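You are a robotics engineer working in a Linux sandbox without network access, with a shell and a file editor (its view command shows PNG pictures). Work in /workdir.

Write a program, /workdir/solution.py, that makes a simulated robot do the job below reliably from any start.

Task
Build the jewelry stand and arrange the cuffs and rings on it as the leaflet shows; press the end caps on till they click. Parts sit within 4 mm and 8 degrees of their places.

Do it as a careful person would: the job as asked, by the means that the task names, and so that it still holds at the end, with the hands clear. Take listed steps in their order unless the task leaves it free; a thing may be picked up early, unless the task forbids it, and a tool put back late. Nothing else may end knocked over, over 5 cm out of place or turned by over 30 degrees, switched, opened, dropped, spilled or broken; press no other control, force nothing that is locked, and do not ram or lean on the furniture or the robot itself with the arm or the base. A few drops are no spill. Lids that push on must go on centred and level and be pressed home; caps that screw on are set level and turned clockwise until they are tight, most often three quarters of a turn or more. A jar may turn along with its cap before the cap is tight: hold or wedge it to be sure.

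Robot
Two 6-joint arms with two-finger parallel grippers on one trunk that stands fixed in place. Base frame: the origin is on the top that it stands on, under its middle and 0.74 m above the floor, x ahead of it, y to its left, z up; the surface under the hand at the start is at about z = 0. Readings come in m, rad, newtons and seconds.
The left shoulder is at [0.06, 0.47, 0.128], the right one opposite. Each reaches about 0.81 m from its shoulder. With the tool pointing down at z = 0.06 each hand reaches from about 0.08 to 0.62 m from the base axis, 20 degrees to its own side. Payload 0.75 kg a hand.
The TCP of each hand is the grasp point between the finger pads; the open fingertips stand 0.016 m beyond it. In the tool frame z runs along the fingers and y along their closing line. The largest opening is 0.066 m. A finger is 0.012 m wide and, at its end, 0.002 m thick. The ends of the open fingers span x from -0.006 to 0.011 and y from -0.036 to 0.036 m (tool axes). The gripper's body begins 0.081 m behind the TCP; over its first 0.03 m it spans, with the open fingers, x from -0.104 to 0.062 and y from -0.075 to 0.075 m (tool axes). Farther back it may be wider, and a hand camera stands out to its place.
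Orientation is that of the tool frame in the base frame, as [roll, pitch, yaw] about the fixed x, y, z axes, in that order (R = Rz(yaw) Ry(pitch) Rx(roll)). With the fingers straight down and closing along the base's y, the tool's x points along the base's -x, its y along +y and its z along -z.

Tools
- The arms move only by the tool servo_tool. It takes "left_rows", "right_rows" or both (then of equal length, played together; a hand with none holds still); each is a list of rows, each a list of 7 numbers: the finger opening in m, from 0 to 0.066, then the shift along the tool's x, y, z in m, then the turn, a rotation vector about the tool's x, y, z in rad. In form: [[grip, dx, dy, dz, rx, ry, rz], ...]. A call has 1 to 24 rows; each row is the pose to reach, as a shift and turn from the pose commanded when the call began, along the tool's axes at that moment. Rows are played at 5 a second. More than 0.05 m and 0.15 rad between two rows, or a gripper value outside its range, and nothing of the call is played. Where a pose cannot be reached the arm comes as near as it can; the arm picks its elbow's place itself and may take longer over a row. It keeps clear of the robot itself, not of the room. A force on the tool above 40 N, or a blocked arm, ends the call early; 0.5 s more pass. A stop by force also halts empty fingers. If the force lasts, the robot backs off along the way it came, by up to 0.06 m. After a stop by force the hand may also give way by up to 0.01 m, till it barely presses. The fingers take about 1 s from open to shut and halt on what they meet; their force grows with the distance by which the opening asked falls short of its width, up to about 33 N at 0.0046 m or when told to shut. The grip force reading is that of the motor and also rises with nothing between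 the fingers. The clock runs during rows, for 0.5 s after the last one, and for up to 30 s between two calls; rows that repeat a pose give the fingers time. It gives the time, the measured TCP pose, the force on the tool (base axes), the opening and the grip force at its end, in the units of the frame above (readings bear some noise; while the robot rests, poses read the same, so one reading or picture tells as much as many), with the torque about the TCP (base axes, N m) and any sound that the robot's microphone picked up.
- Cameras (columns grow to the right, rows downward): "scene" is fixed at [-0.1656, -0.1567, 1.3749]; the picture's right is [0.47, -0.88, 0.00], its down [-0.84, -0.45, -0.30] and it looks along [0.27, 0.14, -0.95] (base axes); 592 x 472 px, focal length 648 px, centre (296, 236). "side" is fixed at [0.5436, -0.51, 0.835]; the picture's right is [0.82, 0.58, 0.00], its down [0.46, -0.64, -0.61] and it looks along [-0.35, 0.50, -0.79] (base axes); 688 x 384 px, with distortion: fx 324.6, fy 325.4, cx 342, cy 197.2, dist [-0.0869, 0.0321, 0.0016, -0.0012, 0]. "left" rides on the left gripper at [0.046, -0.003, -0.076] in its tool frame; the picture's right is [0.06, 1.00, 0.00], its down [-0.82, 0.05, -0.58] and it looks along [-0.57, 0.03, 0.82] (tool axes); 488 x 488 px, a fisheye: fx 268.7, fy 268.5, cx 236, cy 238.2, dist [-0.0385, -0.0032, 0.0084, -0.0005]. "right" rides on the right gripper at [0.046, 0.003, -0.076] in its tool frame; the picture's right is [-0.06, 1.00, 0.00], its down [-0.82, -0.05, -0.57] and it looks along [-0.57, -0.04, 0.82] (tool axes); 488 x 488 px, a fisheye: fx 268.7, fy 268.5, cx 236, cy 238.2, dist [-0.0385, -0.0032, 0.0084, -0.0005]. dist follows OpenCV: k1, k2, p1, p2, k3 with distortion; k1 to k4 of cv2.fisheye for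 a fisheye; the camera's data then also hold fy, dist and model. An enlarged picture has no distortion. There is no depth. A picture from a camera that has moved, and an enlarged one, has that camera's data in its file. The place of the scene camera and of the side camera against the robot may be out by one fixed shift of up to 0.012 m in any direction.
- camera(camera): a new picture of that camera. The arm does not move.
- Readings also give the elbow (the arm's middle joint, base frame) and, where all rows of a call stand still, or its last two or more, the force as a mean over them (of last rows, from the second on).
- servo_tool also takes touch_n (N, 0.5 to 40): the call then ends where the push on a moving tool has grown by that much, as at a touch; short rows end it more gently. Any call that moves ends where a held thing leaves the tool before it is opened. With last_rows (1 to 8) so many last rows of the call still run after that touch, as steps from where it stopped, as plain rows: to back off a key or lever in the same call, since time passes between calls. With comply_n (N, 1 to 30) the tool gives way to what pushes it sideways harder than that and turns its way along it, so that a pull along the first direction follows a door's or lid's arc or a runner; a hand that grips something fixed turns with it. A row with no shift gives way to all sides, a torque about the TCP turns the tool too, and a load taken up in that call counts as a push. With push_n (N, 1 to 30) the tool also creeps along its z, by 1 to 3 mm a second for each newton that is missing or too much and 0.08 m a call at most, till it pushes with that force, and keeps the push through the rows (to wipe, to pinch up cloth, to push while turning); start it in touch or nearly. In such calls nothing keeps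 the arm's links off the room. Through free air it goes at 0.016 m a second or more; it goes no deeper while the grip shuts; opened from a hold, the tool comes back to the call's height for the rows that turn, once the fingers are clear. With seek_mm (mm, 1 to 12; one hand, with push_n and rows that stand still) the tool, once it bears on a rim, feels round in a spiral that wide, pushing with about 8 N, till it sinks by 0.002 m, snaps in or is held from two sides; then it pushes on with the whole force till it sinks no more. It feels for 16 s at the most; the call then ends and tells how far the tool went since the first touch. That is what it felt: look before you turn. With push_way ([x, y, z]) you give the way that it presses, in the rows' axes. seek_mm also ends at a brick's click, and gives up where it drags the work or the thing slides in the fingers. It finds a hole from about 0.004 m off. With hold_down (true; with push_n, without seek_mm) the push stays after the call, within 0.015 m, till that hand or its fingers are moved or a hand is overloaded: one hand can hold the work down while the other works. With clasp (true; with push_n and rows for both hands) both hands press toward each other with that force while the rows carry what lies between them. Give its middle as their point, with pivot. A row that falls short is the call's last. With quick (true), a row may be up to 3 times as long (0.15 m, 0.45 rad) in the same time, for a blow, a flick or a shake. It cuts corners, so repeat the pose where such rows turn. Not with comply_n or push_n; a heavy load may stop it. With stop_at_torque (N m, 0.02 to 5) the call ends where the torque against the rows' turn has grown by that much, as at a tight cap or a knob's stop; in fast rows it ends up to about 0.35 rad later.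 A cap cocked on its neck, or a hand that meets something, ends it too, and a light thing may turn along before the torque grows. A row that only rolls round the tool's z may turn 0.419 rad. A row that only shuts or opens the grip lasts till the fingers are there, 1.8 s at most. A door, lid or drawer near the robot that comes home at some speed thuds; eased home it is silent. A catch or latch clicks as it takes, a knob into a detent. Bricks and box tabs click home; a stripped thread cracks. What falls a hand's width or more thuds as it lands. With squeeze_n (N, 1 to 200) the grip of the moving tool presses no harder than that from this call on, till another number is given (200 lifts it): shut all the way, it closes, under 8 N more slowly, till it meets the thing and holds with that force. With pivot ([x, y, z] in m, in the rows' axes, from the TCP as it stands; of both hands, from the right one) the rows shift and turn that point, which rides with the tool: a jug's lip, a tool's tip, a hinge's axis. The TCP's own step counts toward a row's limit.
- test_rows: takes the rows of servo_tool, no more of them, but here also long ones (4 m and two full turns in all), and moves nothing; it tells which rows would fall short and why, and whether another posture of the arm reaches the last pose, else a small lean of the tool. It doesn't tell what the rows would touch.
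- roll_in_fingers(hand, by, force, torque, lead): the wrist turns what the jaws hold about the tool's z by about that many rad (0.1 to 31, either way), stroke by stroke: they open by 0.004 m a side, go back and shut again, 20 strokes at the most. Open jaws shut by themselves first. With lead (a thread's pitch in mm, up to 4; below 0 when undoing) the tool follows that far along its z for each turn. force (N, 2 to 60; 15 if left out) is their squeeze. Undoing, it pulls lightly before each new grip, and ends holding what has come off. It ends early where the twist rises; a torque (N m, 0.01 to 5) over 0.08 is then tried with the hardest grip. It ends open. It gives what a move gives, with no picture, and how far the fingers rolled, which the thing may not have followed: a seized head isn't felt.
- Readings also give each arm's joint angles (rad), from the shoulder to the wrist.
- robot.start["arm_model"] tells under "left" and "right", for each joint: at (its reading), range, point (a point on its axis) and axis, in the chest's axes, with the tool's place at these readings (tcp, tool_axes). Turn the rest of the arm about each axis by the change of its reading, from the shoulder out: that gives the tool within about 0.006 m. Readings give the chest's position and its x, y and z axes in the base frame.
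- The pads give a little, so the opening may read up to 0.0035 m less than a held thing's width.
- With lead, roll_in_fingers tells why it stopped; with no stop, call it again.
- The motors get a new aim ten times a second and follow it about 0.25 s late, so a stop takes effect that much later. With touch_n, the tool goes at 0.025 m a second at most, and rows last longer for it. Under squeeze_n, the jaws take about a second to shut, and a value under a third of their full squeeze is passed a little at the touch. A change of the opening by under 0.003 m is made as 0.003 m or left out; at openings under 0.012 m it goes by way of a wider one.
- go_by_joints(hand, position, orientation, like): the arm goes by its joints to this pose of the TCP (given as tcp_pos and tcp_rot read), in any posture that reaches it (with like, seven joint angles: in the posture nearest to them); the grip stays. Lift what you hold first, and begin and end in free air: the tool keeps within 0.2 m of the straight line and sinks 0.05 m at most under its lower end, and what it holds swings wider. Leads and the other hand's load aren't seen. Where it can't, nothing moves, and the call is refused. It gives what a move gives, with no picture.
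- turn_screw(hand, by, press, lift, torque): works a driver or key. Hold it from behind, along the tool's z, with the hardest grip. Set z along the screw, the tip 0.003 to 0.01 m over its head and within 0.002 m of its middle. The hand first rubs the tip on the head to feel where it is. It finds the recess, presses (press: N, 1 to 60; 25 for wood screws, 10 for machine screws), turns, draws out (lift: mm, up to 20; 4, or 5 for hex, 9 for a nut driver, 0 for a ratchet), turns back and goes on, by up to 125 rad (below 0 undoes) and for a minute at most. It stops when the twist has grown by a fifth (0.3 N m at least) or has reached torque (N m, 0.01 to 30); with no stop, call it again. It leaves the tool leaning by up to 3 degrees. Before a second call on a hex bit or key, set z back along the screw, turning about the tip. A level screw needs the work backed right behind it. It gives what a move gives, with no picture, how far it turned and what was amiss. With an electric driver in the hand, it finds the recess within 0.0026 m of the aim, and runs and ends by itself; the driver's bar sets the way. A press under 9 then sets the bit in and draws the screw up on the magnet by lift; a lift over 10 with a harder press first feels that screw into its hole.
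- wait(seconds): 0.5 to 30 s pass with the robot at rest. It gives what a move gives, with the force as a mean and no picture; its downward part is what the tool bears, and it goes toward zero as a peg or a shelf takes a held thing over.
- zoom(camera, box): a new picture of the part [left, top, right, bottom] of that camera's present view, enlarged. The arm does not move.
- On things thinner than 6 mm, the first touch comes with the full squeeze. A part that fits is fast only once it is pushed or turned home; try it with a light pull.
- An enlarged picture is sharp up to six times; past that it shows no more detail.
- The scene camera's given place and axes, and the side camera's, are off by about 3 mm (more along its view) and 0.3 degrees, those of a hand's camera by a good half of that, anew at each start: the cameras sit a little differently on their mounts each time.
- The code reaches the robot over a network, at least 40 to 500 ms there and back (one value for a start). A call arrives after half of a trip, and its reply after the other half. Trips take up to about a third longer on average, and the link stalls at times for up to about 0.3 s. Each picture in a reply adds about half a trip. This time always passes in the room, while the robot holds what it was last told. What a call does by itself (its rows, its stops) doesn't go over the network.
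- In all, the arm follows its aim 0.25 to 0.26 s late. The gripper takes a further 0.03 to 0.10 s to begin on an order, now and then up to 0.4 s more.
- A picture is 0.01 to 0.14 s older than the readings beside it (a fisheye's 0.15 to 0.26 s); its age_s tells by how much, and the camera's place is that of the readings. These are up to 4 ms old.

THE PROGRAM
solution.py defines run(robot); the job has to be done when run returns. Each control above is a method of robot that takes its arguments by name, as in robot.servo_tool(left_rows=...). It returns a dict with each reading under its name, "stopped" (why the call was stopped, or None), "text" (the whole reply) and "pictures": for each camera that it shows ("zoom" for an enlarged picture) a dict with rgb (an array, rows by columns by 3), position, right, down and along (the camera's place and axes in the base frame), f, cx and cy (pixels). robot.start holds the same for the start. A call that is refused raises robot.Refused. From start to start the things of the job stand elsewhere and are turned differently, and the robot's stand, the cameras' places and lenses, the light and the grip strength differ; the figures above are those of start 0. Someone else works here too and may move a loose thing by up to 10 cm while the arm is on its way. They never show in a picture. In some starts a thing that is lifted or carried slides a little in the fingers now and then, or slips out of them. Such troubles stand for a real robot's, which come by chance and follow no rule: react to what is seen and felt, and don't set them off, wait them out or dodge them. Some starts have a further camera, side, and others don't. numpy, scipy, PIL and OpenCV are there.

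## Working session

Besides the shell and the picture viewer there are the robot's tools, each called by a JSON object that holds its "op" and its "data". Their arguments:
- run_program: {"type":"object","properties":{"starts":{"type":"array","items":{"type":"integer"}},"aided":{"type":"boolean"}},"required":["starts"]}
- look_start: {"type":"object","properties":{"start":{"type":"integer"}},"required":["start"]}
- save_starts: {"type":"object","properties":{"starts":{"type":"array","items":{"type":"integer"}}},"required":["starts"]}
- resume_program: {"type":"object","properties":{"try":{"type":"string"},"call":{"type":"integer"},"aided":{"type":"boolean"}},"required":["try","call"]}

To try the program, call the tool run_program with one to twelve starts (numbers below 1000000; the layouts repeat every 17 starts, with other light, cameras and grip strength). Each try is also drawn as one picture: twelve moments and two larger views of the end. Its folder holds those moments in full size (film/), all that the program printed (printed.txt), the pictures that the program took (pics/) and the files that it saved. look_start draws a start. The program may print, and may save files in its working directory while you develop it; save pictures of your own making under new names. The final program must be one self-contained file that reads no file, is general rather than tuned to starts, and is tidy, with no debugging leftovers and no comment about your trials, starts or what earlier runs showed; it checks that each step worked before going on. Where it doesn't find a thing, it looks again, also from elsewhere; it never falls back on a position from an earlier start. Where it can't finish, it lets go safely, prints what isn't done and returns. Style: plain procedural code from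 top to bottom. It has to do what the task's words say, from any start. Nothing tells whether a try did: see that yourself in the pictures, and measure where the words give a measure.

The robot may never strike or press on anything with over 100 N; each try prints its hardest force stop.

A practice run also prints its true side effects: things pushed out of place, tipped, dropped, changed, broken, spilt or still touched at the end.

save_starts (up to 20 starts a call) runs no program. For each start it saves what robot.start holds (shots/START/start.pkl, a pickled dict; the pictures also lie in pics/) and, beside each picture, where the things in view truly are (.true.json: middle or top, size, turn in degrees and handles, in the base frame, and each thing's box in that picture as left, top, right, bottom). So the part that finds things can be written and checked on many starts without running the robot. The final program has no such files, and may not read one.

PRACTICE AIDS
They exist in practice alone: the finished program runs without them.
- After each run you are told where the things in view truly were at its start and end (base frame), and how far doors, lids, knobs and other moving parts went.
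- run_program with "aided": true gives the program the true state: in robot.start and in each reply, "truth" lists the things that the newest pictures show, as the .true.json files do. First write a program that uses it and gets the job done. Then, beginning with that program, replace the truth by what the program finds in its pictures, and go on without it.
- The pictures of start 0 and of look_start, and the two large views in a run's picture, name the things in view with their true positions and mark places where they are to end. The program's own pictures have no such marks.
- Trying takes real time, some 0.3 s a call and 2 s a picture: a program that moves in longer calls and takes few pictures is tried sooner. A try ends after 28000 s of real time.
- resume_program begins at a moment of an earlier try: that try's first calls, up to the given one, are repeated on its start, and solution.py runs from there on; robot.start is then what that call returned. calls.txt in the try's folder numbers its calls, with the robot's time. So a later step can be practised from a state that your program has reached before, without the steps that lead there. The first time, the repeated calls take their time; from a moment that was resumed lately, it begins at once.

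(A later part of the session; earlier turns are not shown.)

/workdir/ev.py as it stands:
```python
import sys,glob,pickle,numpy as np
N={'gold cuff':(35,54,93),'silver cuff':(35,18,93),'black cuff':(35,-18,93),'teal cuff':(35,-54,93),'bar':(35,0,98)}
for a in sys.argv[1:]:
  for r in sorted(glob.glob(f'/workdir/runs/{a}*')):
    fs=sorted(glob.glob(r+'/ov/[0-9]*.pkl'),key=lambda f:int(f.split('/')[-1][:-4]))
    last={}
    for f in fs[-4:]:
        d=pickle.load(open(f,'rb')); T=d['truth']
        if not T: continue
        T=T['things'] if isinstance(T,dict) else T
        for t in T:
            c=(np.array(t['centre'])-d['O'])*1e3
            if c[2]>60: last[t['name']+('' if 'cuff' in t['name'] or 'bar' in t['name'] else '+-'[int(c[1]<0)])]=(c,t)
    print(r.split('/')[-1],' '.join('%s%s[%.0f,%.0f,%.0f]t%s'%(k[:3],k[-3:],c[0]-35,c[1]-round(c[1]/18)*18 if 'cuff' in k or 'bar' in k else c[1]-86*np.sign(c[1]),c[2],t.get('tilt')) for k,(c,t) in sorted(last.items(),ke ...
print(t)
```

```bash
cd /workdir; ls runs/030_start1062 | head -20; python3 st.py 030 | cut -c1-700; python3 ev.py 030 | cut -c1-300 | head -12
```

```text
calls.txt
film
film.png
log.txt
ov
pics
printed.txt
solution.py
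view013.pkl
030_start1054 uprL@69:-0 uprL@99:-1 barL@137: 
   REPLY 145 stopped in row 3 (left hand): the force on the tool passed its limit at 63 N (the readings are from after the stop); the commanded pose is n
   
   SETBACK 145 the left arm was stopped: stopped in row 3 (left hand): the force on the tool passed its limit at 63 N (the readings a
   
   REPLY 146 None ['stops so far: 1, the hardest at 63 N']
   
   REPLY 147 None ['stops so far: 1, the hardest at 63 N']
   
   REPLY 148 None ['stops so far: 1, the hardest at 63 N']
   
   REPLY 149 None ['stops so far: 1, the hardest at 63 N']
   
   REPLY 150 None ['stops so far: 1, the hardest at 63 N']
   
   REPLY 151 None ['stops so far: 1, the hardest at 63 N']
   
   REPLY 152 None ['stops so far: 1, the hardest at 63 N']
   
   REPLY 153 None ['stops so far: 1, the hardest at 63 N']
   s168 barL@168: 
   REPLY 169 None ['stops so far: 1, the hardest at 63 N']
   
   REPLY 170 None ['stops so far: 1, the hardest at 63 N']
   
   REPLY 172 None ['stops so far: 1, the hardest at 63 N']
   
   REPLY 173 None ['stops so far: 1, the hardest at 63 N']
   
   REPLY 174 None ['stops so far: 1, the hardest at 63 N']
   
   REPLY 175 None ['stops so far: 1, the hardest at 63 N']
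   
   REPLY 177 None ['stops so far: 1, the hardest at 63 N']
   
   REPLY 178 None ['stops so far: 1, the hardest at 63 N']
   
   REPLY 179 None ['stops so far: 1, the hardest at 63 N']
   
   REPLY 180 None ['stops so far: 1, the hardest at 63 N']
   
   REPLY 181 None ['stops so far: 1, the hardest at 63 N']
   
   REPLY 182 None ['stops so far: 1, the hardest at 63 N']
   
   REPLY 183 None ['stops so far: 1, the hardest at 63 N']
   
   SETBACK 183 the left hand has met something
   
   REPLY 184 None ['stops so far: 1, the hardest at 63 N']
   
   REPLY 185 None ['stops so far: 1, the hardest at 63 N']
   
   REPLY 186 None ['stops so far: 1, the hardest at 63 N']
   
   REPLY 187 None ['stops so far: 1, the hardest at 63 N']
   
   REPLY 188 None ['stops so far: 1, the hardest at 63 N']
   
   REPLY 189 None ['stops so far: 1, the hardest at 63 N']
   
   REPLY 190 None ['stops so far: 1, the hardest at 63 N']
   s205 barL@205:-0 
   REPLY 206 None ['stops so far: 1, the hardest at 63 N']
   
   REPLY 207 None ['stops so far: 1, the hardest at 63 N']
   
   REPLY 208 None ['stops so far: 1, the hardest at 63 N']
   
   REPLY 210 None ['stops so far: 1, the hardest at 63 N']
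   
   REPLY 211 None ['stops so far: 1, the hardest at 63 N']
   
   REPLY 212 None ['stops so far: 1, the hardest at 63 N']
   
   REPLY 214 None ['stops so far: 1, the hardest at 63 N']
   
   REPLY 215 None ['stops so far: 1, the hardest at 63 N']
   
   REPLY 216 None ['stops so far: 1, the hardest at 63 N']
   
   REPLY 217 None ['stops so far: 1, the hardest at 63 N']
   
   REPLY 218 None ['stops so far: 1, the hardest at 63 N']
   
   REPLY 219 None ['stops so far: 1, the hardest at 63 N']
   
   REPLY 220 None ['stops so far: 1, the hardest at 63 N']
   
   REPLY 222 None ['stops so far: 1, the hardest at 63 N']
   
   REPLY 223 None ['stops so far: 1, the hardest at 63 N']
   
   REPLY 224 None ['stops so far: 1, the hardest at 63 N']
   
   REPLY 225 None ['stops so far: 1, the hardest at 63 N']
   
   REPLY 226 None ['stops so far: 1, the hardest at 63 N']
   
   REPLY 228 None ['stops so far: 1, the hardest at 63 N']
   
   REPLY 229 None ['stops so far: 1, the hardest at 63 N']
   
   REPLY 230 None ['stops so far: 1, the hardest at 63 N']
   
   REPLY 231 None ['stops so far: 1, the hardest at 63 N']
   
   REPLY 232 None ['stops so far: 1, the hardest at 63 N']
   
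   REPLY 233 None ['stops so far: 1, the hardest at 63 N']
   
   REPLY 234 None ['stops so far: 1, the hardest at 63 N']
   
   REPLY 235 None ['stops so far: 1, the hardest at 63 N']
   
   REPLY 236 None ['stops so far: 1, the hardest at 63 N']
   
   REPLY 237 None ['stops so far: 1, the hardest at 63 N']
   
   REPLY 238 None ['stops so far: 1, the hardest at 63 N']
   
   REPLY 239 None ['stops so far: 1, the hardest at 63 N']
   
   REPLY 241 None ['stops so far: 1, the hardest at 63 N']
   
   REPLY 242 None ['stops so far: 1, the hardest at 63 N']
   
   REPLY 243 None ['stops so far: 1, the hardest at 63 N']
   
   REPLY 244 None ['stops so far: 1, the hardest at 63 N']
   
   REPLY 245 None ['stops so far: 1, the hardest at 63 N']
   capL@246:-0 
   REPLY 247 None ['stops so far: 1, the hardest at 63 N']
   
   REPLY 248 None ['stops so far: 1, the hardest at 63 N']
   
   REPLY 249 None ['stops so far: 1, the hardest at 63 N']
   
   REPLY 251 None ['stops so far: 1, the hardest at 63 N']
   
   REPLY 252 None ['stops so far: 1, the hardest at 63 N']
   
   REPLY 254 None ['stops so far: 1, the hardest at 63 N']
   
   REPLY 255 None ['stops so far: 1, the hardest at 63 N']
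   
   REPLY 256 None ['stops so far: 1, the hardest at 63 N']
   
   REPLY 257 None ['stops so far: 1, the hardest at 63 N']
   
   REPLY 258 None ['stops so far: 1, the hardest at 63 N']
   
   REPLY 259 None ['stops so far: 1, the hardest at 63 N']
   
   REPLY 260 None ['stops so far: 1, the hardest at 63 N']
   
   REPLY 262 None ['stops so far: 1, the hardest at 63 N']
   
   REPLY 263 None ['stops so far: 1, the hardest at 63 N']
   
   REPLY 264 None ['stops so far: 1, the hardest at 63 N']
   
   REPLY 265 None ['stops so far: 1, the hardest at 63 N']
   
   REPLY 267 None ['stops so far: 1, the hardest at 63 N']
   
   REPLY 268 None ['stops so far: 1, the hardest at 63 N']
   
   REPLY 269 None ['stops so far: 1, the hardest at 63 N']
   
   REPLY 270 None ['stops so far: 1, the hardest at 63 N']
   
   REPLY 271 None ['stops so far: 1, the hardest at 63 N']
   
   REPLY 272 None ['stops so far: 1, the hardest at 63 N']
   
   REPLY 273 None ['stops so far: 1, the hardest at 63 N']
   
   REPLY 274 None ['stops so far: 1, the hardest at 63 N']
   
   REPLY 275 None ['stops so far: 1, the hardest at 63 N']
   
   REPLY 276 None ['stops so far: 1, the hardest at 63 N']
   press@277:0,PT20 
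   REPLY 278 None ['stops so far: 1, the hardest at 63 N']
   
   REPLY 279 None ['stops so far: 1, the hardest at 63 N']
   
   REPLY 280 None ['stops so far: 1, the hardest at 63 N']
   
   REPLY 281 None ['stops so far: 1, the hardest at 63 N']
   
   REPLY 282 None ['stops so far: 1, the hardest at 63 N']
   
   REPLY 284 None ['stops so far: 1, the hardest at 63 N']
   
   REPLY 285 None ['stops so far: 1, the hardest at 63 N']
   
   REPLY 286 None ['stops so far: 1, the hardest at 63 N']
   
   REPLY 287 None ['stops so far: 1, the hardest at 63 N']
   
   REPLY 289 None ['stops so far: 1, the hardest at 63 N']
   
   REPLY 290 None ['stops so far: 1, the hardest at 63 N']
   
   REPLY 291 None ['stops so far: 1, the hardest at 63 N']
   
   REPLY 292 None ['stops so far: 1, the hardest at 63 N']
   
   REPLY 293 None ['stops so far: 1, the hardest at 63 N']
   
   REPLY 294 None ['stops so far: 1, the hardest at 63 N']
   
   REPLY 295 None ['stops so far: 1, the hardest at 63 N']
   
   REPLY 296 None ['stops so far: 1, the hardest at 63 N']
   
   REPLY 297 None ['stops so far: 1, the hardest at 63 N']
   
   REPLY 298 None ['stops so far: 1, the hardest at 63 N']
   
   REPLY 299 None ['stops so far: 1, the hardest at 63 N']
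   
   REPLY 300 None ['stops so far: 1, the hardest at 63 N']
   
   REPLY 301 None ['stops so far: 1, the hardest at 63 N']
   
   REPLY 302 None ['heard: snap', 'stops so far: 1, the hardest at 63 N']
   
   REPLY 303 None ['stops so far: 1, the hardest at 63 N']
   
   REPLY 304 None ['stops so far: 1, the hardest at 63 N']
   
   REPLY 305 None ['stops so far: 1, the hardest at 63 N']
   
   REPLY 306 None ['stops so far: 1, the hardest at 63 N']
   
   REPLY 307 None ['stops so far: 1, the hardest at 63 N']
   
   REPLY 308 None ['stops so far: 1, the hardest at 63 N']
   capL@309:1 
   REPLY 310 None ['stops so far: 1, the hardest at 63 N']
   
   REPLY 311 None ['stops so far: 1, the hardest at 63 N']
   
   REPLY 312 None ['stops so far: 1, the hardest at 63 N']
   
   REPLY 313 None ['stops so far: 1, the hardest at 63 N']
   
   REPLY 314 None ['stops so far: 1, the hardest at 63 N']
   
   REPLY 316 None ['stops so far: 1, the hardest at 63 N']
   
   REPLY 317 None ['stops so far: 1, the hardest at 63 N']
   
   REPLY 319 None ['stops so far: 1, the hardest at 63 N']
   
   REPLY 320 None ['stops so far: 1, the hardest at 63 N']
   
   REPLY 321 None ['stops so far: 1, the hardest at 63 N']
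   
   REPLY 322 None ['stops so far: 1, the hardest at 63 N']
   
   REPLY 323 None ['stops so far: 1, the hardest at 63 N']
   
   REPLY 324 None ['stops so far: 1, the hardest at 63 N']
   
   REPLY 325 None ['stops so far: 1, the hardest at 63 N']
   
   REPLY 327 None ['stops so far: 1, the hardest at 63 N']
   
   REPLY 328 None ['stops so far: 1, the hardest at 63 N']
   
   REPLY 330 None ['stops so far: 1, the hardest at 63 N']
   
   REPLY 331 None ['stops so far: 1, the hardest at 63 N']
   
   REPLY 332 None ['stops so far: 1, the hardest at 63 N']
   
   REPLY 333 None ['stops so far: 1, the hardest at 63 N']
   
   REPLY 334 None ['stops so far: 1, the hardest at 63 N']
   
   REPLY 335 None ['stops so far: 1, the hardest at 63 N']
   
   REPLY 336 None ['stops so far: 1, the hardest at 63 N']
   
   REPLY 337 None ['stops so far: 1, the hardest at 63 N']
   
   REPLY 338 None ['stops so far: 1, the hardest at 63 N']
   
   REPLY 339 None ['stops so far: 1, the hardest at 63 N']
   
   REPLY 340 None ['stops so far: 1, the hardest at 63 N']
   
   REPLY 341 None ['stops so far: 1, the hardest at 63 N']
   press@342:0,PT16 
   REPLY 343 None ['stops so far: 1, the hardest at 63 N']
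   
   REPLY 344 None ['stops so far: 1, the hardest at 63 N']
   
   REPLY 346 None ['stops so far: 1, the hardest at 63 N']
   
   REPLY 347 None ['stops so far: 1, the hardest at 63 N']
   
   REPLY 349 None ['stops so far: 1, the hardest at 63 N']
   
   REPLY 350 None ['stops so far: 1, the hardest at 63 N']
   
   REPLY 351 None ['stops so far: 1, the hardest at 63 N']
   
   REPLY 352 None ['stops so far: 1, the hardest at 63 N']
   
   REPLY 353 None ['stops so far: 1, the hardest at 63 N']
   
   REPLY 354 None ['stops so far: 1, the hardest at 63 N']
   
   REPLY 355 None ['stops so far: 1, the hardest at 63 N']
   
   REPLY 356 None ['stops so far: 1, the hardest at 63 N']
   
   REPLY 357 None ['stops so far: 1, the hardest at 63 N']
   
   REPLY 358 None ['stops so far: 1, the hardest at 63 N']
   
   REPLY 359 None ['heard: snap', 'stops so far: 1, the hardest at 63 N']
   
   REPLY 360 None ['stops so far: 1, the hardest at 63 N']
   
   REPLY 361 None ['stops so far: 1, the hardest at 63 N']
   
   REPLY 362 None ['stops so far: 1, the hardest at 63 N']
   
   REPLY 363 None ['stops so far: 1, the hardest at 63 N']
   
   REPLY 364 None ['stops so far: 1, the hardest at 63 N']
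   
   REPLY 365 None ['stops so far: 1, the hardest at 63 N']
   
   REPLY 366 None ['stops so far: 1, the hardest at 63 N']
   cufR*@367:1 
   REPLY 368 None ['stops so far: 1, the hardest at 63 N']
   
   REPLY 369 None ['stops so far: 1, the hardest at 63 N']
   
   REPLY 370 None ['stops so far: 1, the hardest at 63 N']
   
   REPLY 371 None ['stops so far: 1, the hardest at 63 N']
   
   REPLY 372 None ['stops so far: 1, the hardest at 63 N']
   
   REPLY 374 None ['stops so far: 1, the hardest at 63 N']
   
   REPLY 375 None ['stops so far: 1, the hardest at 63 N']
   
   REPLY 377 None ['stops so far: 1, the hardest at 63 N']
   
   REPLY 378 None ['stops so far: 1, the hardest at 63 N']
   
   REPLY 379 None ['stops so far: 1, the hardest at 63 N']
   
   REPLY 380 None ['stops so far: 1, the hardest at 63 N']
   
   REPLY 381 None ['stops so far: 1, the hardest at 63 N']
   
   REPLY 382 None ['stops so far: 1, the hardest at 63 N']
   
   REPLY 383 None ['stops so far: 1, the hardest at 63 N']
   
   REPLY 384 None ['stops so far: 1, the hardest at 63 N']
   
   REPLY 386 None ['stops so far: 1, the hardest at 63 N']
   
   REPLY 387 None ['stops so far: 1, the hardest at 63 N']
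   
   REPLY 388 None ['stops so far: 1, the hardest at 63 N']
   
   REPLY 390 None ['stops so far: 1, the hardest at 63 N']
   
   REPLY 391 None ['stops so far: 1, the hardest at 63 N']
   
   REPLY 392 None ['stops so far: 1, the hardest at 63 N']
   
   REPLY 393 None ['stops so far: 1, the hardest at 63 N']
   
   REPLY 394 None ['stops so far: 1, the hardest at 63 N']
   
   REPLY 395 None ['stops so far: 1, the hardest at 63 N']
   
   REPLY 396 None ['stops so far: 1, the hardest at 63 N']
   
   REPLY 397 None ['stops so far: 1, the hardest at 63 N']
   
   REPLY 398 None ['stops so far: 1, the hardest at 63 N']
   
   REPLY 399 None ['stops so far: 1, the hardest at 63 N']
   
   REPLY 400 None ['stops so far: 1, the hardest at 63 N']
   cufL@401:5 
   REPLY 402 None ['stops so far: 1, the hardest at 63 N']
   
   REPLY 403 None ['stops so far: 1, the hardest at 63 N']
   
   REPLY 404 None ['stops so far: 1, the hardest at 63 N']
   
   REPLY 405 None ['stops so far: 1, the hardest at 63 N']
   
   REPLY 406 None ['stops so far: 1, the hardest at 63 N']
   
   REPLY 408 None ['stops so far: 1, the hardest at 63 N']
   
   REPLY 409 None ['stops so far: 1, the hardest at 63 N']
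   
   REPLY 410 None ['stops so far: 1, the hardest at 63 N']
   
   REPLY 412 None ['stops so far: 1, the hardest at 63 N']
   
   REPLY 413 None ['stops so far: 1, the hardest at 63 N']
   
   REPLY 414 None ['stops so far: 1, the hardest at 63 N']
   
   REPLY 415 None ['stops so far: 1, the hardest at 63 N']
   
   REPLY 416 None ['stops so far: 1, the hardest at 63 N']
   
   REPLY 417 None ['stops so far: 1, the hardest at 63 N']
   
   REPLY 418 None ['stops so far: 1, the hardest at 63 N']
   
   REPLY 420 None ['stops so far: 1, the hardest at 63 N']
   
   REPLY 421 None ['stops so far: 1, the hardest at 63 N']
   
   REPLY 422 None ['stops so far: 1, the hardest at 63 N']
   
   REPLY 424 None ['stops so far: 1, the hardest at 63 N']
   
   REPLY 425 None ['stops so far: 1, the hardest at 63 N']
   
   REPLY 426 None ['stops so far: 1, the hardest at 63 N']
   
   REPLY 427 None ['stops so far: 1, the hardest at 63 N']
   
   REPLY 428 None ['stops so far: 1, the hardest at 63 N']
   
   REPLY 429 None ['stops so far: 1, the hardest at 63 N']
   
   REPLY 430 None ['stops so far: 1, the hardest at 63 N']
   
   REPLY 431 None ['stops so far: 1, the hardest at 63 N']
   
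   REPLY 432 None ['stops so far: 1, the hardest at 63 N']
   
   REPLY 433 None ['stops so far: 1, the hardest at 63 N']
   
   REPLY 434 None ['stops so far: 1, the hardest at 63 N']
   
   REPLY 435 None ['stops so far: 1, the hardest at 63 N']
   
   REPLY 436 None ['stops so far: 1, the hardest at 63 N']
< truncated lines 473-1166 >
...he hardest at 63 N']
   
   REPLY 854 None ['stops so far: 1, the hardest at 63 N']
   
   REPLY 855 None ['stops so far: 1, the hardest at 63 N']
   
   REPLY 857 None ['stops so far: 1, the hardest at 63 N']
   
   REPLY 858 None ['stops so far: 1, the hardest at 63 N']
   
   REPLY 860 None ['stops so far: 1, the hardest at 63 N']
   
   REPLY 861 None ['stops so far: 1, the hardest at 63 N']
   
   REPLY 862 None ['stops so far: 1, the hardest at 63 N']
   
   REPLY 863 None ['stops so far: 1, the hardest at 63 N']
   
   REPLY 864 None ['stops so far: 1, the hardest at 63 N']
   
   REPLY 865 None ['stops so far: 1, the hardest at 63 N']
   
   REPLY 866 None ['stops so far: 1, the hardest at 63 N']
   
   REPLY 868 None ['stops so far: 1, the hardest at 63 N']
   
   REPLY 869 None ['stops so far: 1, the hardest at 63 N']
   
   REPLY 871 None ['stops so far: 1, the hardest at 63 N']
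   
   REPLY 872 None ['stops so far: 1, the hardest at 63 N']
   
   REPLY 873 None ['stops so far: 1, the hardest at 63 N']
   
   REPLY 874 None ['stops so far: 1, the hardest at 63 N']
   
   REPLY 875 None ['stops so far: 1, the hardest at 63 N']
   
   REPLY 876 None ['stops so far: 1, the hardest at 63 N']
   
   REPLY 877 None ['stops so far: 1, the hardest at 63 N']
   
   REPLY 878 None ['stops so far: 1, the hardest at 63 N']
   
   REPLY 879 None ['stops so far: 1, the hardest at 63 N']
   
   REPLY 880 None ['stops so far: 1, the hardest at 63 N']
   
   REPLY 882 None ['stops so far: 1, the hardest at 63 N']
   
   REPLY 883 None ['stops so far: 1, the hardest at 63 N']
   
   REPLY 886 None ['stops so far: 1, the hardest at 63 N']
   
   REPLY 887 None ['stops so far: 1, the hardest at 63 N']
   
   REPLY 890 None ['stops so far: 1, the hardest at 63 N']
   
   REPLY 891 None ['stops so far: 1, the hardest at 63 N']
   
   REPLY 894 None ['stops so far: 1, the hardest at 63 N']
   
   REPLY 895 None ['stops so far: 1, the hardest at 63 N']
   
   REPLY 897 None ['stops so far: 1, the hardest at 63 N']
   
   REPLY 898 None ['stops so far: 1, the hardest at 63 N']
   
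   REPLY 899 None ['stops so far: 1, the hardest at 63 N']
   
   REPLY 900 None ['stops so far: 1, the hardest at 63 N']
   
   REPLY 903 None ['stops so far: 1, the hardest at 63 N']
   
   REPLY 904 None ['stops so far: 1, the hardest at 63 N']
   
   REPLY 907 None ['stops so far: 1, the hardest at 63 N']
   
   REPLY 908 None ['stops so far: 1, the hardest at 63 N']
   
   REPLY 911 None ['stops so far: 1, the hardest at 63 N']
   
   REPLY 912 None ['stops so far: 1, the hardest at 63 N']
   
   REPLY 914 None ['stops so far: 1, the hardest at 63 N']
   
   REPLY 915 None ['stops so far: 1, the hardest at 63 N']
   1703 END calls 915 cpu 95 real 1484
030_start1055 uprL@66:-0 uprL@104:1 barL@138: LOST@142 LOST@145 
   REPLY 150 stopped in row 7 (left hand): the held thing left the tool; the commanded pose is now the measured one ['stopped in row 7 (left hand): the h
   
   SETBACK 150 the left arm was stopped: stopped in row 7 (left hand): the held thing left the tool; the commanded pose is now the me
   s164 barL@164:-0 LOST@167 LOST@170 capL@207:-0 press@241:1,PT17 capL@268:0 press@302:1,PT13 cufR@328:5 cufR@372:3 cufR@413:6 cufR@456:5 conR@502:-0 conR@536:-2 rinR@567:-0 rinR@618:-0 LOST@622 LOST@626 rinR@659:0 rinR@705:0 disR@744: 
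   REPLY 758 stopped in row 7 (right hand): the held thing left the tool; the commanded pose is now the measured one ['stopped in row 7 (right hand): the
   
   SETBACK 758 the right arm was stopped: stopped in row 7 (right hand): the held thing left the tool; the commanded pose is now the 
   s773 disR@773:-0 LOST@777 LOST@780 1351 END calls 840 cpu 104 real 1254
030_start1056 uprR@69:12,12,12,-0 uprL*@152:-1 LOST@157 LOST@160 uprL@183:1 barL@215:0 LOST@222 capL@257:-1 
   SETBACK 273 the gold cap has slid too far in the fingers
   s313 capR@313:0 press@348:1,PT15 capL@374:1 press@414:1,PT19 cufR@440:4 cufL@484:3 cufR@529:4 cufR@574:4 conR@612:-0 conR@652:12,-2 rinR@693:0 LOST@697 LOST@701 rinR@736:10 
   SETBACK 751 the silver ring has slid too far in the fingers
   
   SETBACK 755 no place to put the silver ring down
   
   SETBACK 756 no place to put the silver ring down
   
   SETBACK 757 no place to put the silver ring down
   s820 rinR@820:1 rinR@863:0 LOST@866 LOST@870 rinR@914:-1 disL@960:-0 1789 END calls 1032 cpu 116 real 1593
030_start1057 uprL@64:-0 uprL*@96:5,5 LOST@103 uprL@136: 
   REPLY 157 stopped in row 7 (left hand): the held thing left the tool; the commanded pose is now the measured one ['stopped in row 7 (left hand): the h
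   
   SETBACK 157 the left arm was stopped: stopped in row 7 (left hand): the held thing left the tool; the commanded pose is now the me
   s175 uprL@175:-0 barL@221:-0 capR@266:-1 press@310:2,PT19 capL@340:0 press@376:1,PT15 cufL@407:6 cufR*@449:2 cufL@494:6 cufR@548:5 cufR@597:4 conR@648:11,10,10,12,12,-2 conR@735:-1 rinR@771:1 LOST@774 LOST@777 rinR@822:-0 rinR@874:0 LOST@883 rinR@915:-0 disL@966:-0 
   inspect gold cuff False 0.71/0.60/6 0.74/0.70/6 0.80/0.66/4 0.76/0.63/5 0.54/0.50/7 0.57/0.46/6 0.61/0.58/6 0.63/0.59/6 [-0.6 -0.1 0.2] err[ 0.2 -0.1 0.6] tilt 18/19
   
   inspect silver cuff False 0.62/0.50/8 0.60/0.54/7 0.69/0.49/5 0.74/0.65/6 0.43/0.39/7 0.61/0.55/6 0.61/0.55/6 0.63/0.56/6 [-0.3 0.3 0.5] err[-0.1 -0.7 -0.1] tilt 12/12
   
   inspect black cuff False 0.73/0.69/8 0.68/0.56/7 0.67/0.60/6 0.64/0.61/6 0.72/0.67/8 0.57/0.54/6 0.55/0.51/5 0.62/0.55/6 [0.8 0.1 0.3] err[ 1. 0.2 -0.3] tilt 12/11
   
   inspect teal cuff False 0.65/0.62/7 0.72/0.67/6 0.65/0.50/6 0.68/0.59/6 0.78/0.69/3 0.76/0.70/5 0.76/0.71/3 0.72/0.68/5 [-0.5 -1.2 0.5] err[-0.2 0.8 -0.1] tilt 10/12
   STR-@1040: STR-@1068: STR-@1100: STR-@1130: 
   inspect gold cuff False 0.73/0.63/6 0.74/0.67/6 0.74/0.66/5 0.78/0.65/5 0.50/0.38/7 0.54/0.44/6 0.63/0.47/6 0.65/0.60/6 [-1.3 -0.3 0.5] err[ 1.2 -0.2 0. ] tilt 8/7
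   STR-@1203: 1956 END calls 1269 cpu 119 real 1815
030_start1058 uprL@65:12,12,12,12,12,14,11,-0 uprL@180:11,-1 barL@232:0 capR@276:1 press@310:1,PT13 capL@333:1 press@369:0,PT10 cufR@400:5 cufL@446:5 cufR@494:6 cufR@535:4 conR@581:0 conR@613:-0 rinR@654: 
   SETBACK 658 the gold ring isn't where it was
   s674 rinR@674:0 rinR@715:0 rinR@761:0 LOST@765 LOST@768 rinR@799:-0 disL@837:-0 1495 END calls 912 cpu 91 real 1360
030_start1059 uprL@65:11,12,-0 uprR*@117:-0 uprR@153:-0 barL@184:-1 capR@224:0 press@270:0,PT16 capL@298:1 press@328:1,PT23 cufL@356:6 cufR@397:4 cufR@451:6 cufR@488:2 conR@530:0 conR@576:-1 rinR@614:-0 rinR@656:-0 LOST@660 LOST@664 rinR@704:1 rinR@746:-0 disL@796:-1 1402 END calls 879 cpu 85 real 1281
030_start1060 uprR@65:13,12,12,1 uprL@132:-1 barL@166:0 capR@205: 
   SETBACK 211 the gold cap isn't where it was
   s228 capR@228:0 press@262:2,PT11 capL@284:9,8,9,10,10,10,9,9,9,8,9,9,9,10,0 
   SETBACK 427 the gold cap doesn't go in
   s461 capL@461:8,7,8,8,9,8,8,8,6,9,9,9,9,9,0 
   SETBACK 617 the gold cap doesn't go in
   s648 capL@648:9,9,9,9,9,9,10,10,9,8,10,10,10,9,-2 
   SETBACK 807 the gold cap doesn't go in
   s842 capL@842:9,9,9,9,9,9,9,9,9,9,9,9,9,9,0 
   SETBACK 1003 the gold cap doesn't go in
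   s1034 capL@1034:9,9,9,10,9,9,8,9,8,10,9,9,10,10,1 
   SETBACK 1184 the gold cap doesn't go in
   s1217 capL@1217:10,10,10,10,10,10,7,8,7,9,10,10,10,10,-0 
   SETBACK 1385 the gold cap doesn't go in
   s1423 capL@1423:9,9,9,10,9,10,9,10,10,9,9,9,10,10,0 
   SETBACK 1571 the gold cap doesn't go in
   s1603 capL@1603:9,9,8,9,10,10,9,9,9,9,10,9,10,10,10 
   SETBACK 1772 the gold cap doesn't go in
   
   SETBACK 1774 no place to put the gold cap down
   
   SETBACK 1775 no place to put the gold cap down
   
   SETBACK 1776 no place to put the gold cap down
   s1838 capL@1838:1 press@1873:1,PT16 cufR@1903:5 cufR@1955:6 cufR@2003:3 cufR@2041:6 conR@2082:-1 conR@2115:-1 rinR@2149:-1 rinR@2192:1,LOOSE 
   SETBACK 2231 no way to take the silver ring
   s2248 rinR@2248:-1 rinR@2288:-1 disL@2325:-1 LOST@2336 3296 END calls 2398 cpu 145 real 3504
030_start1061 uprL@71:-3 
   SETBACK 84 the walnut upright isn't seen in the hand
   s125 uprR@125:0 uprL@167:10,-1 barL@218:-0 capL@254:12,-2 press@301:1,PT21 capL@332:0 press@374:1,PT16 cufR*@399:1 cufL@437:5 cufR*@478:1 cufL@507:4 cufR@547:5 cufL@593:4 conR@639:0 conR@683:-1 rinR@722:1 rinR@766:-0 rinR@811:-0 rinR@857:-1 disL@901:-0 1790 END calls 977 cpu 99 real 1562
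030_start1062 uprR@65:-1 uprL@105:12,0 barL@144:-0 capR@184:9,1 press@231:0,PT12 capL@256:-0 press@293:2,PT26 cufR@330:5 cufR@381:4 cufR@416:5 LOST@423 cufR@459:5 conR@502:-0 conR@540:12,0 rinR@585:1 rinR@628:1 rinR@667:0 rinR@701:1 LOST@707 disL@741:-1 
   inspect gold cuff False 0.74/0.69/5 0.55/0.33/6 0.69/0.51/5 0.70/0.49/5 0.72/0.71/7 0.67/0.61/6 0.71/0.53/6 0.71/0.66/6 [-1.1 -0.2 0.2] err[0.6 0.8 0.3] tilt 26/28
   
   inspect silver cuff False 0.62/0.59/8 0.62/0.48/7 0.66/0.53/6 0.65/0.57/6 0.61/0.56/7 0.64/0.54/6 0.66/0.46/6 0.71/0.63/6 [-1.4 0. 0.5] err[ 0.3 -1. 0.6] tilt 26/27
   
   inspect black cuff False 0.66/0.61/8 0.46/0.31/7 0.53/0.40/6 0.57/0.52/6 0.74/0.63/7 0.75/0.59/6 0.66/0.49/5 0.69/0.55/6 [-1.4 0.2 0.1] err[0.5 0.2 0.1] tilt 28/28
   
   inspect teal cuff False 0.65/0.63/7 0.54/0.35/6 0.50/0.30/6 0.65/0.61/6 0.68/0.57/6 0.74/0.48/5 0.82/0.63/3 0.72/0.52/5 [-1.3 -0.6 -0. ] err[ 0.4 -0.6 0.1] tilt 26/28
   STR-@815: STR-@844: STR-@881: STR-@906: 1463 END calls 970 cpu 117 real 1362
030_start1063 uprL@70:-0 uprL@104:-1 barL@138: 
   REPLY 148 stopped in row 9 (left hand): the held thing left the tool; the commanded pose is now the measured one ['stopped in row 9 (left hand): the h
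   
   SETBACK 148 the left arm was stopped: stopped in row 9 (left hand): the held thing left the tool; the commanded pose is now the me
   s171 barL@171:0 capL@217:-0 press@248:2,PT16 capL@283:1 press@318:1,PT16 cufR*@353: 
   REPLY 370 stopped in row 16 (right hand): the held thing left the tool; the commanded pose is now the measured one ['stopped in row 16 (right hand): t
   
   SETBACK 370 the right arm was stopped: stopped in row 16 (right hand): the held thing left the tool; the commanded pose is now the
   s394 cufR*@394:1 cufR*@432:1 cufL@471:4 cufL*@515:3 cufL@543:5 cufR@594:4 cufR@644:5 conR@690:11,12,1 conR@743:-1 rinL@780:0 rinR@833:1 rinR@883:0 rinR@936:-1 disL@986:1 
   inspect gold cuff False 0.71/0.63/7 0.67/0.60/6 0.69/0.51/5 0.73/0.56/5 0.47/0.37/7 0.49/0.38/6 0.55/0.43/6 0.59/0.54/6 [-1.8 -1.7 0.2] err[-0.1 -0.7 0.4] tilt 24/27
   
   inspect silver cuff False 0.64/0.60/8 0.56/0.38/7 0.75/0.62/5 0.74/0.70/6 0.44/0.34/7 0.51/0.37/6 0.56/0.48/6 0.58/0.50/6 [-0.8 -0.5 -0.1] err[ 1. -0.5 0. ] tilt 26/27
   
   inspect black cuff False 0.69/0.60/8 0.54/0.45/7 0.64/0.53/6 0.64/0.51/6 0.70/0.59/8 0.50/0.38/6 0.56/0.40/5 0.57/0.49/6 [-1.6 -0.4 0.3] err[ 0.3 -0.5 0.3] tilt 28/28
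   
   inspect teal cuff False 0.73/0.69/7 0.58/0.39/6 0.57/0.37/6 0.69/0.61/6 0.75/0.72/4 0.65/0.45/5 0.67/0.45/3 0.65/0.50/5 [-1.3 -0.6 0.3] err[ 0.6 -0.6 0.4] tilt 28/30
   STR-@1056: STR-@1086: STR-@1116: STR-@1150: 
   inspect black cuff False 0.73/0.68/8 0.68/0.57/7 0.67/0.64/6 0.66/0.63/6 0.75/0.70/8 0.60/0.58/6 0.60/0.53/5 0.55/0.48/6 [ 2. -1. 0.] err[ 0.7 -1. -0.5] tilt 10/11
   STR-@1218: 2236 END calls 1284 cpu 127 real 1909
030_start1064 uprR@63:-0 uprL@100:-1 barL@141: 
   SETBACK 145 the velvet bar isn't where it was
   s162 barL@162:0 LOST@166 LOST@170 capR@212: 
   REPLY 233 stopped in row 7 (right hand): the held thing left the tool; the commanded pose is now the measured one ['stopped in row 7 (right hand): the
   
   SETBACK 233 the right arm was stopped: stopped in row 7 (right hand): the held thing left the tool; the commanded pose is now the 
   s251 capR@251: 
   SETBACK 255 the gold cap lies the other way round
   s272 capL@272:0 press@310:1,PT13 capL*@334:0 capL@384:2 press@420:0,PT15 cufR*@447:1 cufL@478:5 cufR@526:7 cufR@563:4 cufR@616: 
   REPLY 637 stopped in row 8 (right hand): the held thing left the tool; the commanded pose is now the measured one ['stopped in row 8 (right hand): the
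   
   SETBACK 637 the right arm was stopped: stopped in row 8 (right hand): the held thing left the tool; the commanded pose is now the 
   s655 cufR*@655:1 cufR@693:6 conR@740:12,-0 conR@786:-0 rinR@820:0 rinR@868:1 LOST@874 rinR@902:-0 rinR@948:-0 disR@990:0 
   inspect gold cuff False 0.75/0.68/6 0.77/0.70/6 0.81/0.62/5 0.79/0.72/5 0.66/0.63/7 0.63/0.53/6 0.72/0.58/6 0.70/0.66/6 [1.7 0.8 0.5] err[ 0.1 0.8 -0.1] tilt 8/6
   STR-@1065: 1788 END calls 1130 cpu 123 real 1601
030_start1065 s13 uprL@64:11,-1 uprL@107:-0 barL@143:-0 capL@187:-0 press@216:1,PT22 capL@247:2 press@281:1,PT20 cufR*@310:-1 cufL@343:4 cufL@392:3 cufR@432:3 cufR@486:4 conR@526:-0 conR@566:-1 rinR@598:2 rinR@655:-1 rinR@697:2 rinR@739:-1 disL@784:-1 LOST@790 LOST@793 1293 END calls 853 cpu 77 real 1190
030_start1054 braap+[-0,-1,123]t0 walht+[-0,-1,71]t0 braap-[-0,0,123]t0 walht-[-0,0,71]t0 goluff[-1,0,93]t3 blauff[-2,0,93]t3 teauff[-1,0,93]t3 siluff[-2,0,93]t2 velbar[-0,-1,98]t14
030_start1055 braap+[-0,0,123]t0 walht+[-0,0,71]t0 braap-[-0,0,123]t0 walht-[-0,0,71]t0 goluff[-2,-1,93]t4 blauff[-1,-1,93]t4 teauff[-1,0,93]t4 siluff[-2,1,93]t4 velbar[-0,0,98]t15
030_start1056 braap+[-0,0,123]t0 walht+[-0,0,71]t0 braap-[-0,0,123]t0 walht-[-0,0,71]t0 goluff[2,1,93]t4 blauff[2,-1,93]t4 teauff[2,-1,93]t4 siluff[1,0,93]t4 velbar[1,0,98]t15
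030_start1057 braap+[-0,0,123]t0 walht+[-0,0,71]t0 braap-[-1,0,123]t0 walht-[-1,0,71]t0 goluff[-2,0,93]t3 blauff[-1,-1,93]t0 teauff[-1,0,93]t0 siluff[-1,0,93]t2 velbar[-1,0,98]t45
030_start1058 braap+[-0,0,123]t0 walht+[-0,0,71]t0 braap-[-0,0,123]t0 walht-[-0,0,71]t0 goluff[1,-1,93]t3 blauff[1,-0,93]t3 teauff[1,-1,93]t3 siluff[1,0,93]t3 velbar[-1,1,98]t15
030_start1059 braap+[-0,0,123]t0 walht+[-0,0,71]t0 braap-[-0,0,123]t0 walht-[-0,0,71]t0 goluff[-1,0,93]t3 blauff[-1,0,93]t3 teauff[-1,1,93]t3 siluff[-0,-2,93]t3 velbar[-0,1,98]t15
030_start1060 braap+[1,-1,123]t0 walht+[1,-1,71]t0 braap-[1,0,123]t0 walht-[1,0,71]t0 goluff[-0,-1,93]t3 blauff[-0,-0,93]t3 teauff[-1,-2,93]t3 siluff[-1,-2,93]t3 velbar[1,-1,98]t14
030_start1061 braap+[-0,0,123]t0 walht+[-0,0,71]t0 braap-[-0,0,123]t0 walht-[-0,0,71]t0 goluff[-1,0,93]t3 blauff[-1,0,93]t3 teauff[-1,-1,93]t3 siluff[-2,1,93]t3 velbar[1,1,98]t15
030_start1062 braap+[-0,0,123]t0 walht+[-0,0,71]t0 braap-[-0,0,123]t0 walht-[-0,0,71]t0 goluff[1,0,93]t4 blauff[-0,-0,93]t4 teauff[1,0,93]t4 siluff[2,1,93]t4 velbar[1,1,98]t15
030_start1063 braap+[-1,0,123]t0 walht+[-1,0,71]t0 braap-[-0,-1,123]t0 walht-[-0,-1,71]t0 goluff[1,0,93]t4 blauff[-2,1,93]t2 teauff[2,0,93]t4 siluff[1,3,93]t4 velbar[-0,-2,98]t15
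030_start1064 braap+[-0,0,123]t0 walht+[-0,0,71]t0 braap-[-0,0,123]t0 walht-[-0,0,71]t0 goluff[-0,-1,93]t1 blauff[1,1,93]t2 teauff[1,0,93]t3 siluff[1,2,93]t1 velbar[1,2,98]t45
030_start1065 braap+[-0,0,123]t0 walht+[-0,0,71]t0 braap-[1,0,123]t0 walht-[1,0,71]t0 goluff[1,0,93]t2 blauff[1,2,93]t2 teauff[1,0,93]t3 siluff[1,-1,93]t3 velbar[1,0,98]t45
```

```bash
cd /workdir; ls; wc -l src/*.py; cat build.sh; cat st.py
```

```text
__pycache__
ba.pkl
ba.py
build.sh
cal0.py
cal1.py
cm.py
col.py
cropcap.py
cs.py
dev.py
e3.py
ed.py
ev.py
f1.py
f2.py
fg.py
fl.py
fl2.py
found.pkl
g1.py
g2.py
geo0.py
hop.py
i1.py
i2.py
i3.py
i4.py
i5.py
ih.py
ih2.py
kin0.py
lag.py
lf.py
lg.sh
lk.py
mc.py
mont.py
ob.py
ob2.py
pics
pv.py
r1.py
r10.py
r11.py
r2.py
r3.py
r4.py
r5.py
r6.py
r7.py
r8.py
r9.py
rect.py
res.sh
runs
sh.pkl
sh.py
shots
solution.py
src
src_015
src_022
st.py
start0
sv.py
t5.py
t6.py
tb.sh
tp.py
tq.py
tr.py
ts.py
v
wb.py
wb2.py
wb3.py
   201 src/a_geometry.py
   157 src/b_world.py
   371 src/c_vision.py
   205 src/d_arm.py
    46 src/e1.py
    26 src/e2.py
   214 src/e_plan.py
   219 src/f_look.py
   522 src/g_job.py
    33 src/k.py
    33 src/x1.py
    21 src/x2.py
   198 src/z_debug.py
  2246 total
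#!/bin/bash
# build.sh [extra pieces...]
cd /workdir/src; cat a_geometry.py b_world.py c_vision.py d_arm.py e_plan.py f_look.py g_job.py $(for p in "$@"; do echo $p.py; done) > ../solution.py; cd ..; python3 -m py_compile solution.py && wc -l solution.py
import sys,re,glob
for a in sys.argv[1:]:
  for d in sorted(glob.glob('/workdir/runs/%s*'%a)):
    out=[]; cur=None
    for l in open(d+'/log.txt'):
        w=l.split()
        if len(w)<2: continue
        if w[1]=='PLAN': cur=[w[4][:3]+w[5][0].upper()+('*' if 'VIA' in l else '')+'@'+w[2]+':']; out.append(cur)
        elif w[1]=='lower' and cur is not None: cur.append('%.0f'%float(w[3]))
        elif w[1]=='pressed': cur.append('P'+w[2][0]+re.findall(r'(\d+):\[',l)[-2])
        elif w[1]=='PRESS': cur=['press@'+w[2]+':']; out.append(cur)
        elif w[1]=='inspect' and 'False' in l: out.append(['\n   '+' '.join(w[1:])+'\n  '])
        elif w[1]=='PUT' and 'loose' in l: cur.append('LOOSE')
        elif w[1] in('SETBACK','CRASH'): out.append(['\n   '+' '.join(w[1:])[:130]+'\n  '])
        elif w[1]=='REPLY' and "['heard: snap']" not in l and "None ['hardest" not in l: out.append(['\n   '+' '.join(w[1:])[:150]+'\n  '])
        elif 'LOST' in l: out.append(['LOST@'+w[2]])
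        elif w[1]=='search' and w[0]!='4' and not (out and out[-1][0][:4] in('none',) ): out.append(['s'+w[2]])
        elif w[1]=='found' and 'None' in l and (not out or 'none' not in out[-1][0]): out.append(['none:'+w[2]+w[3]])
        elif w[1]=='END': out.append([' '.join(w)])
    print(d.split('/')[-1],' '.join(c[0]+','.join(c[1:]) for c in out))
```

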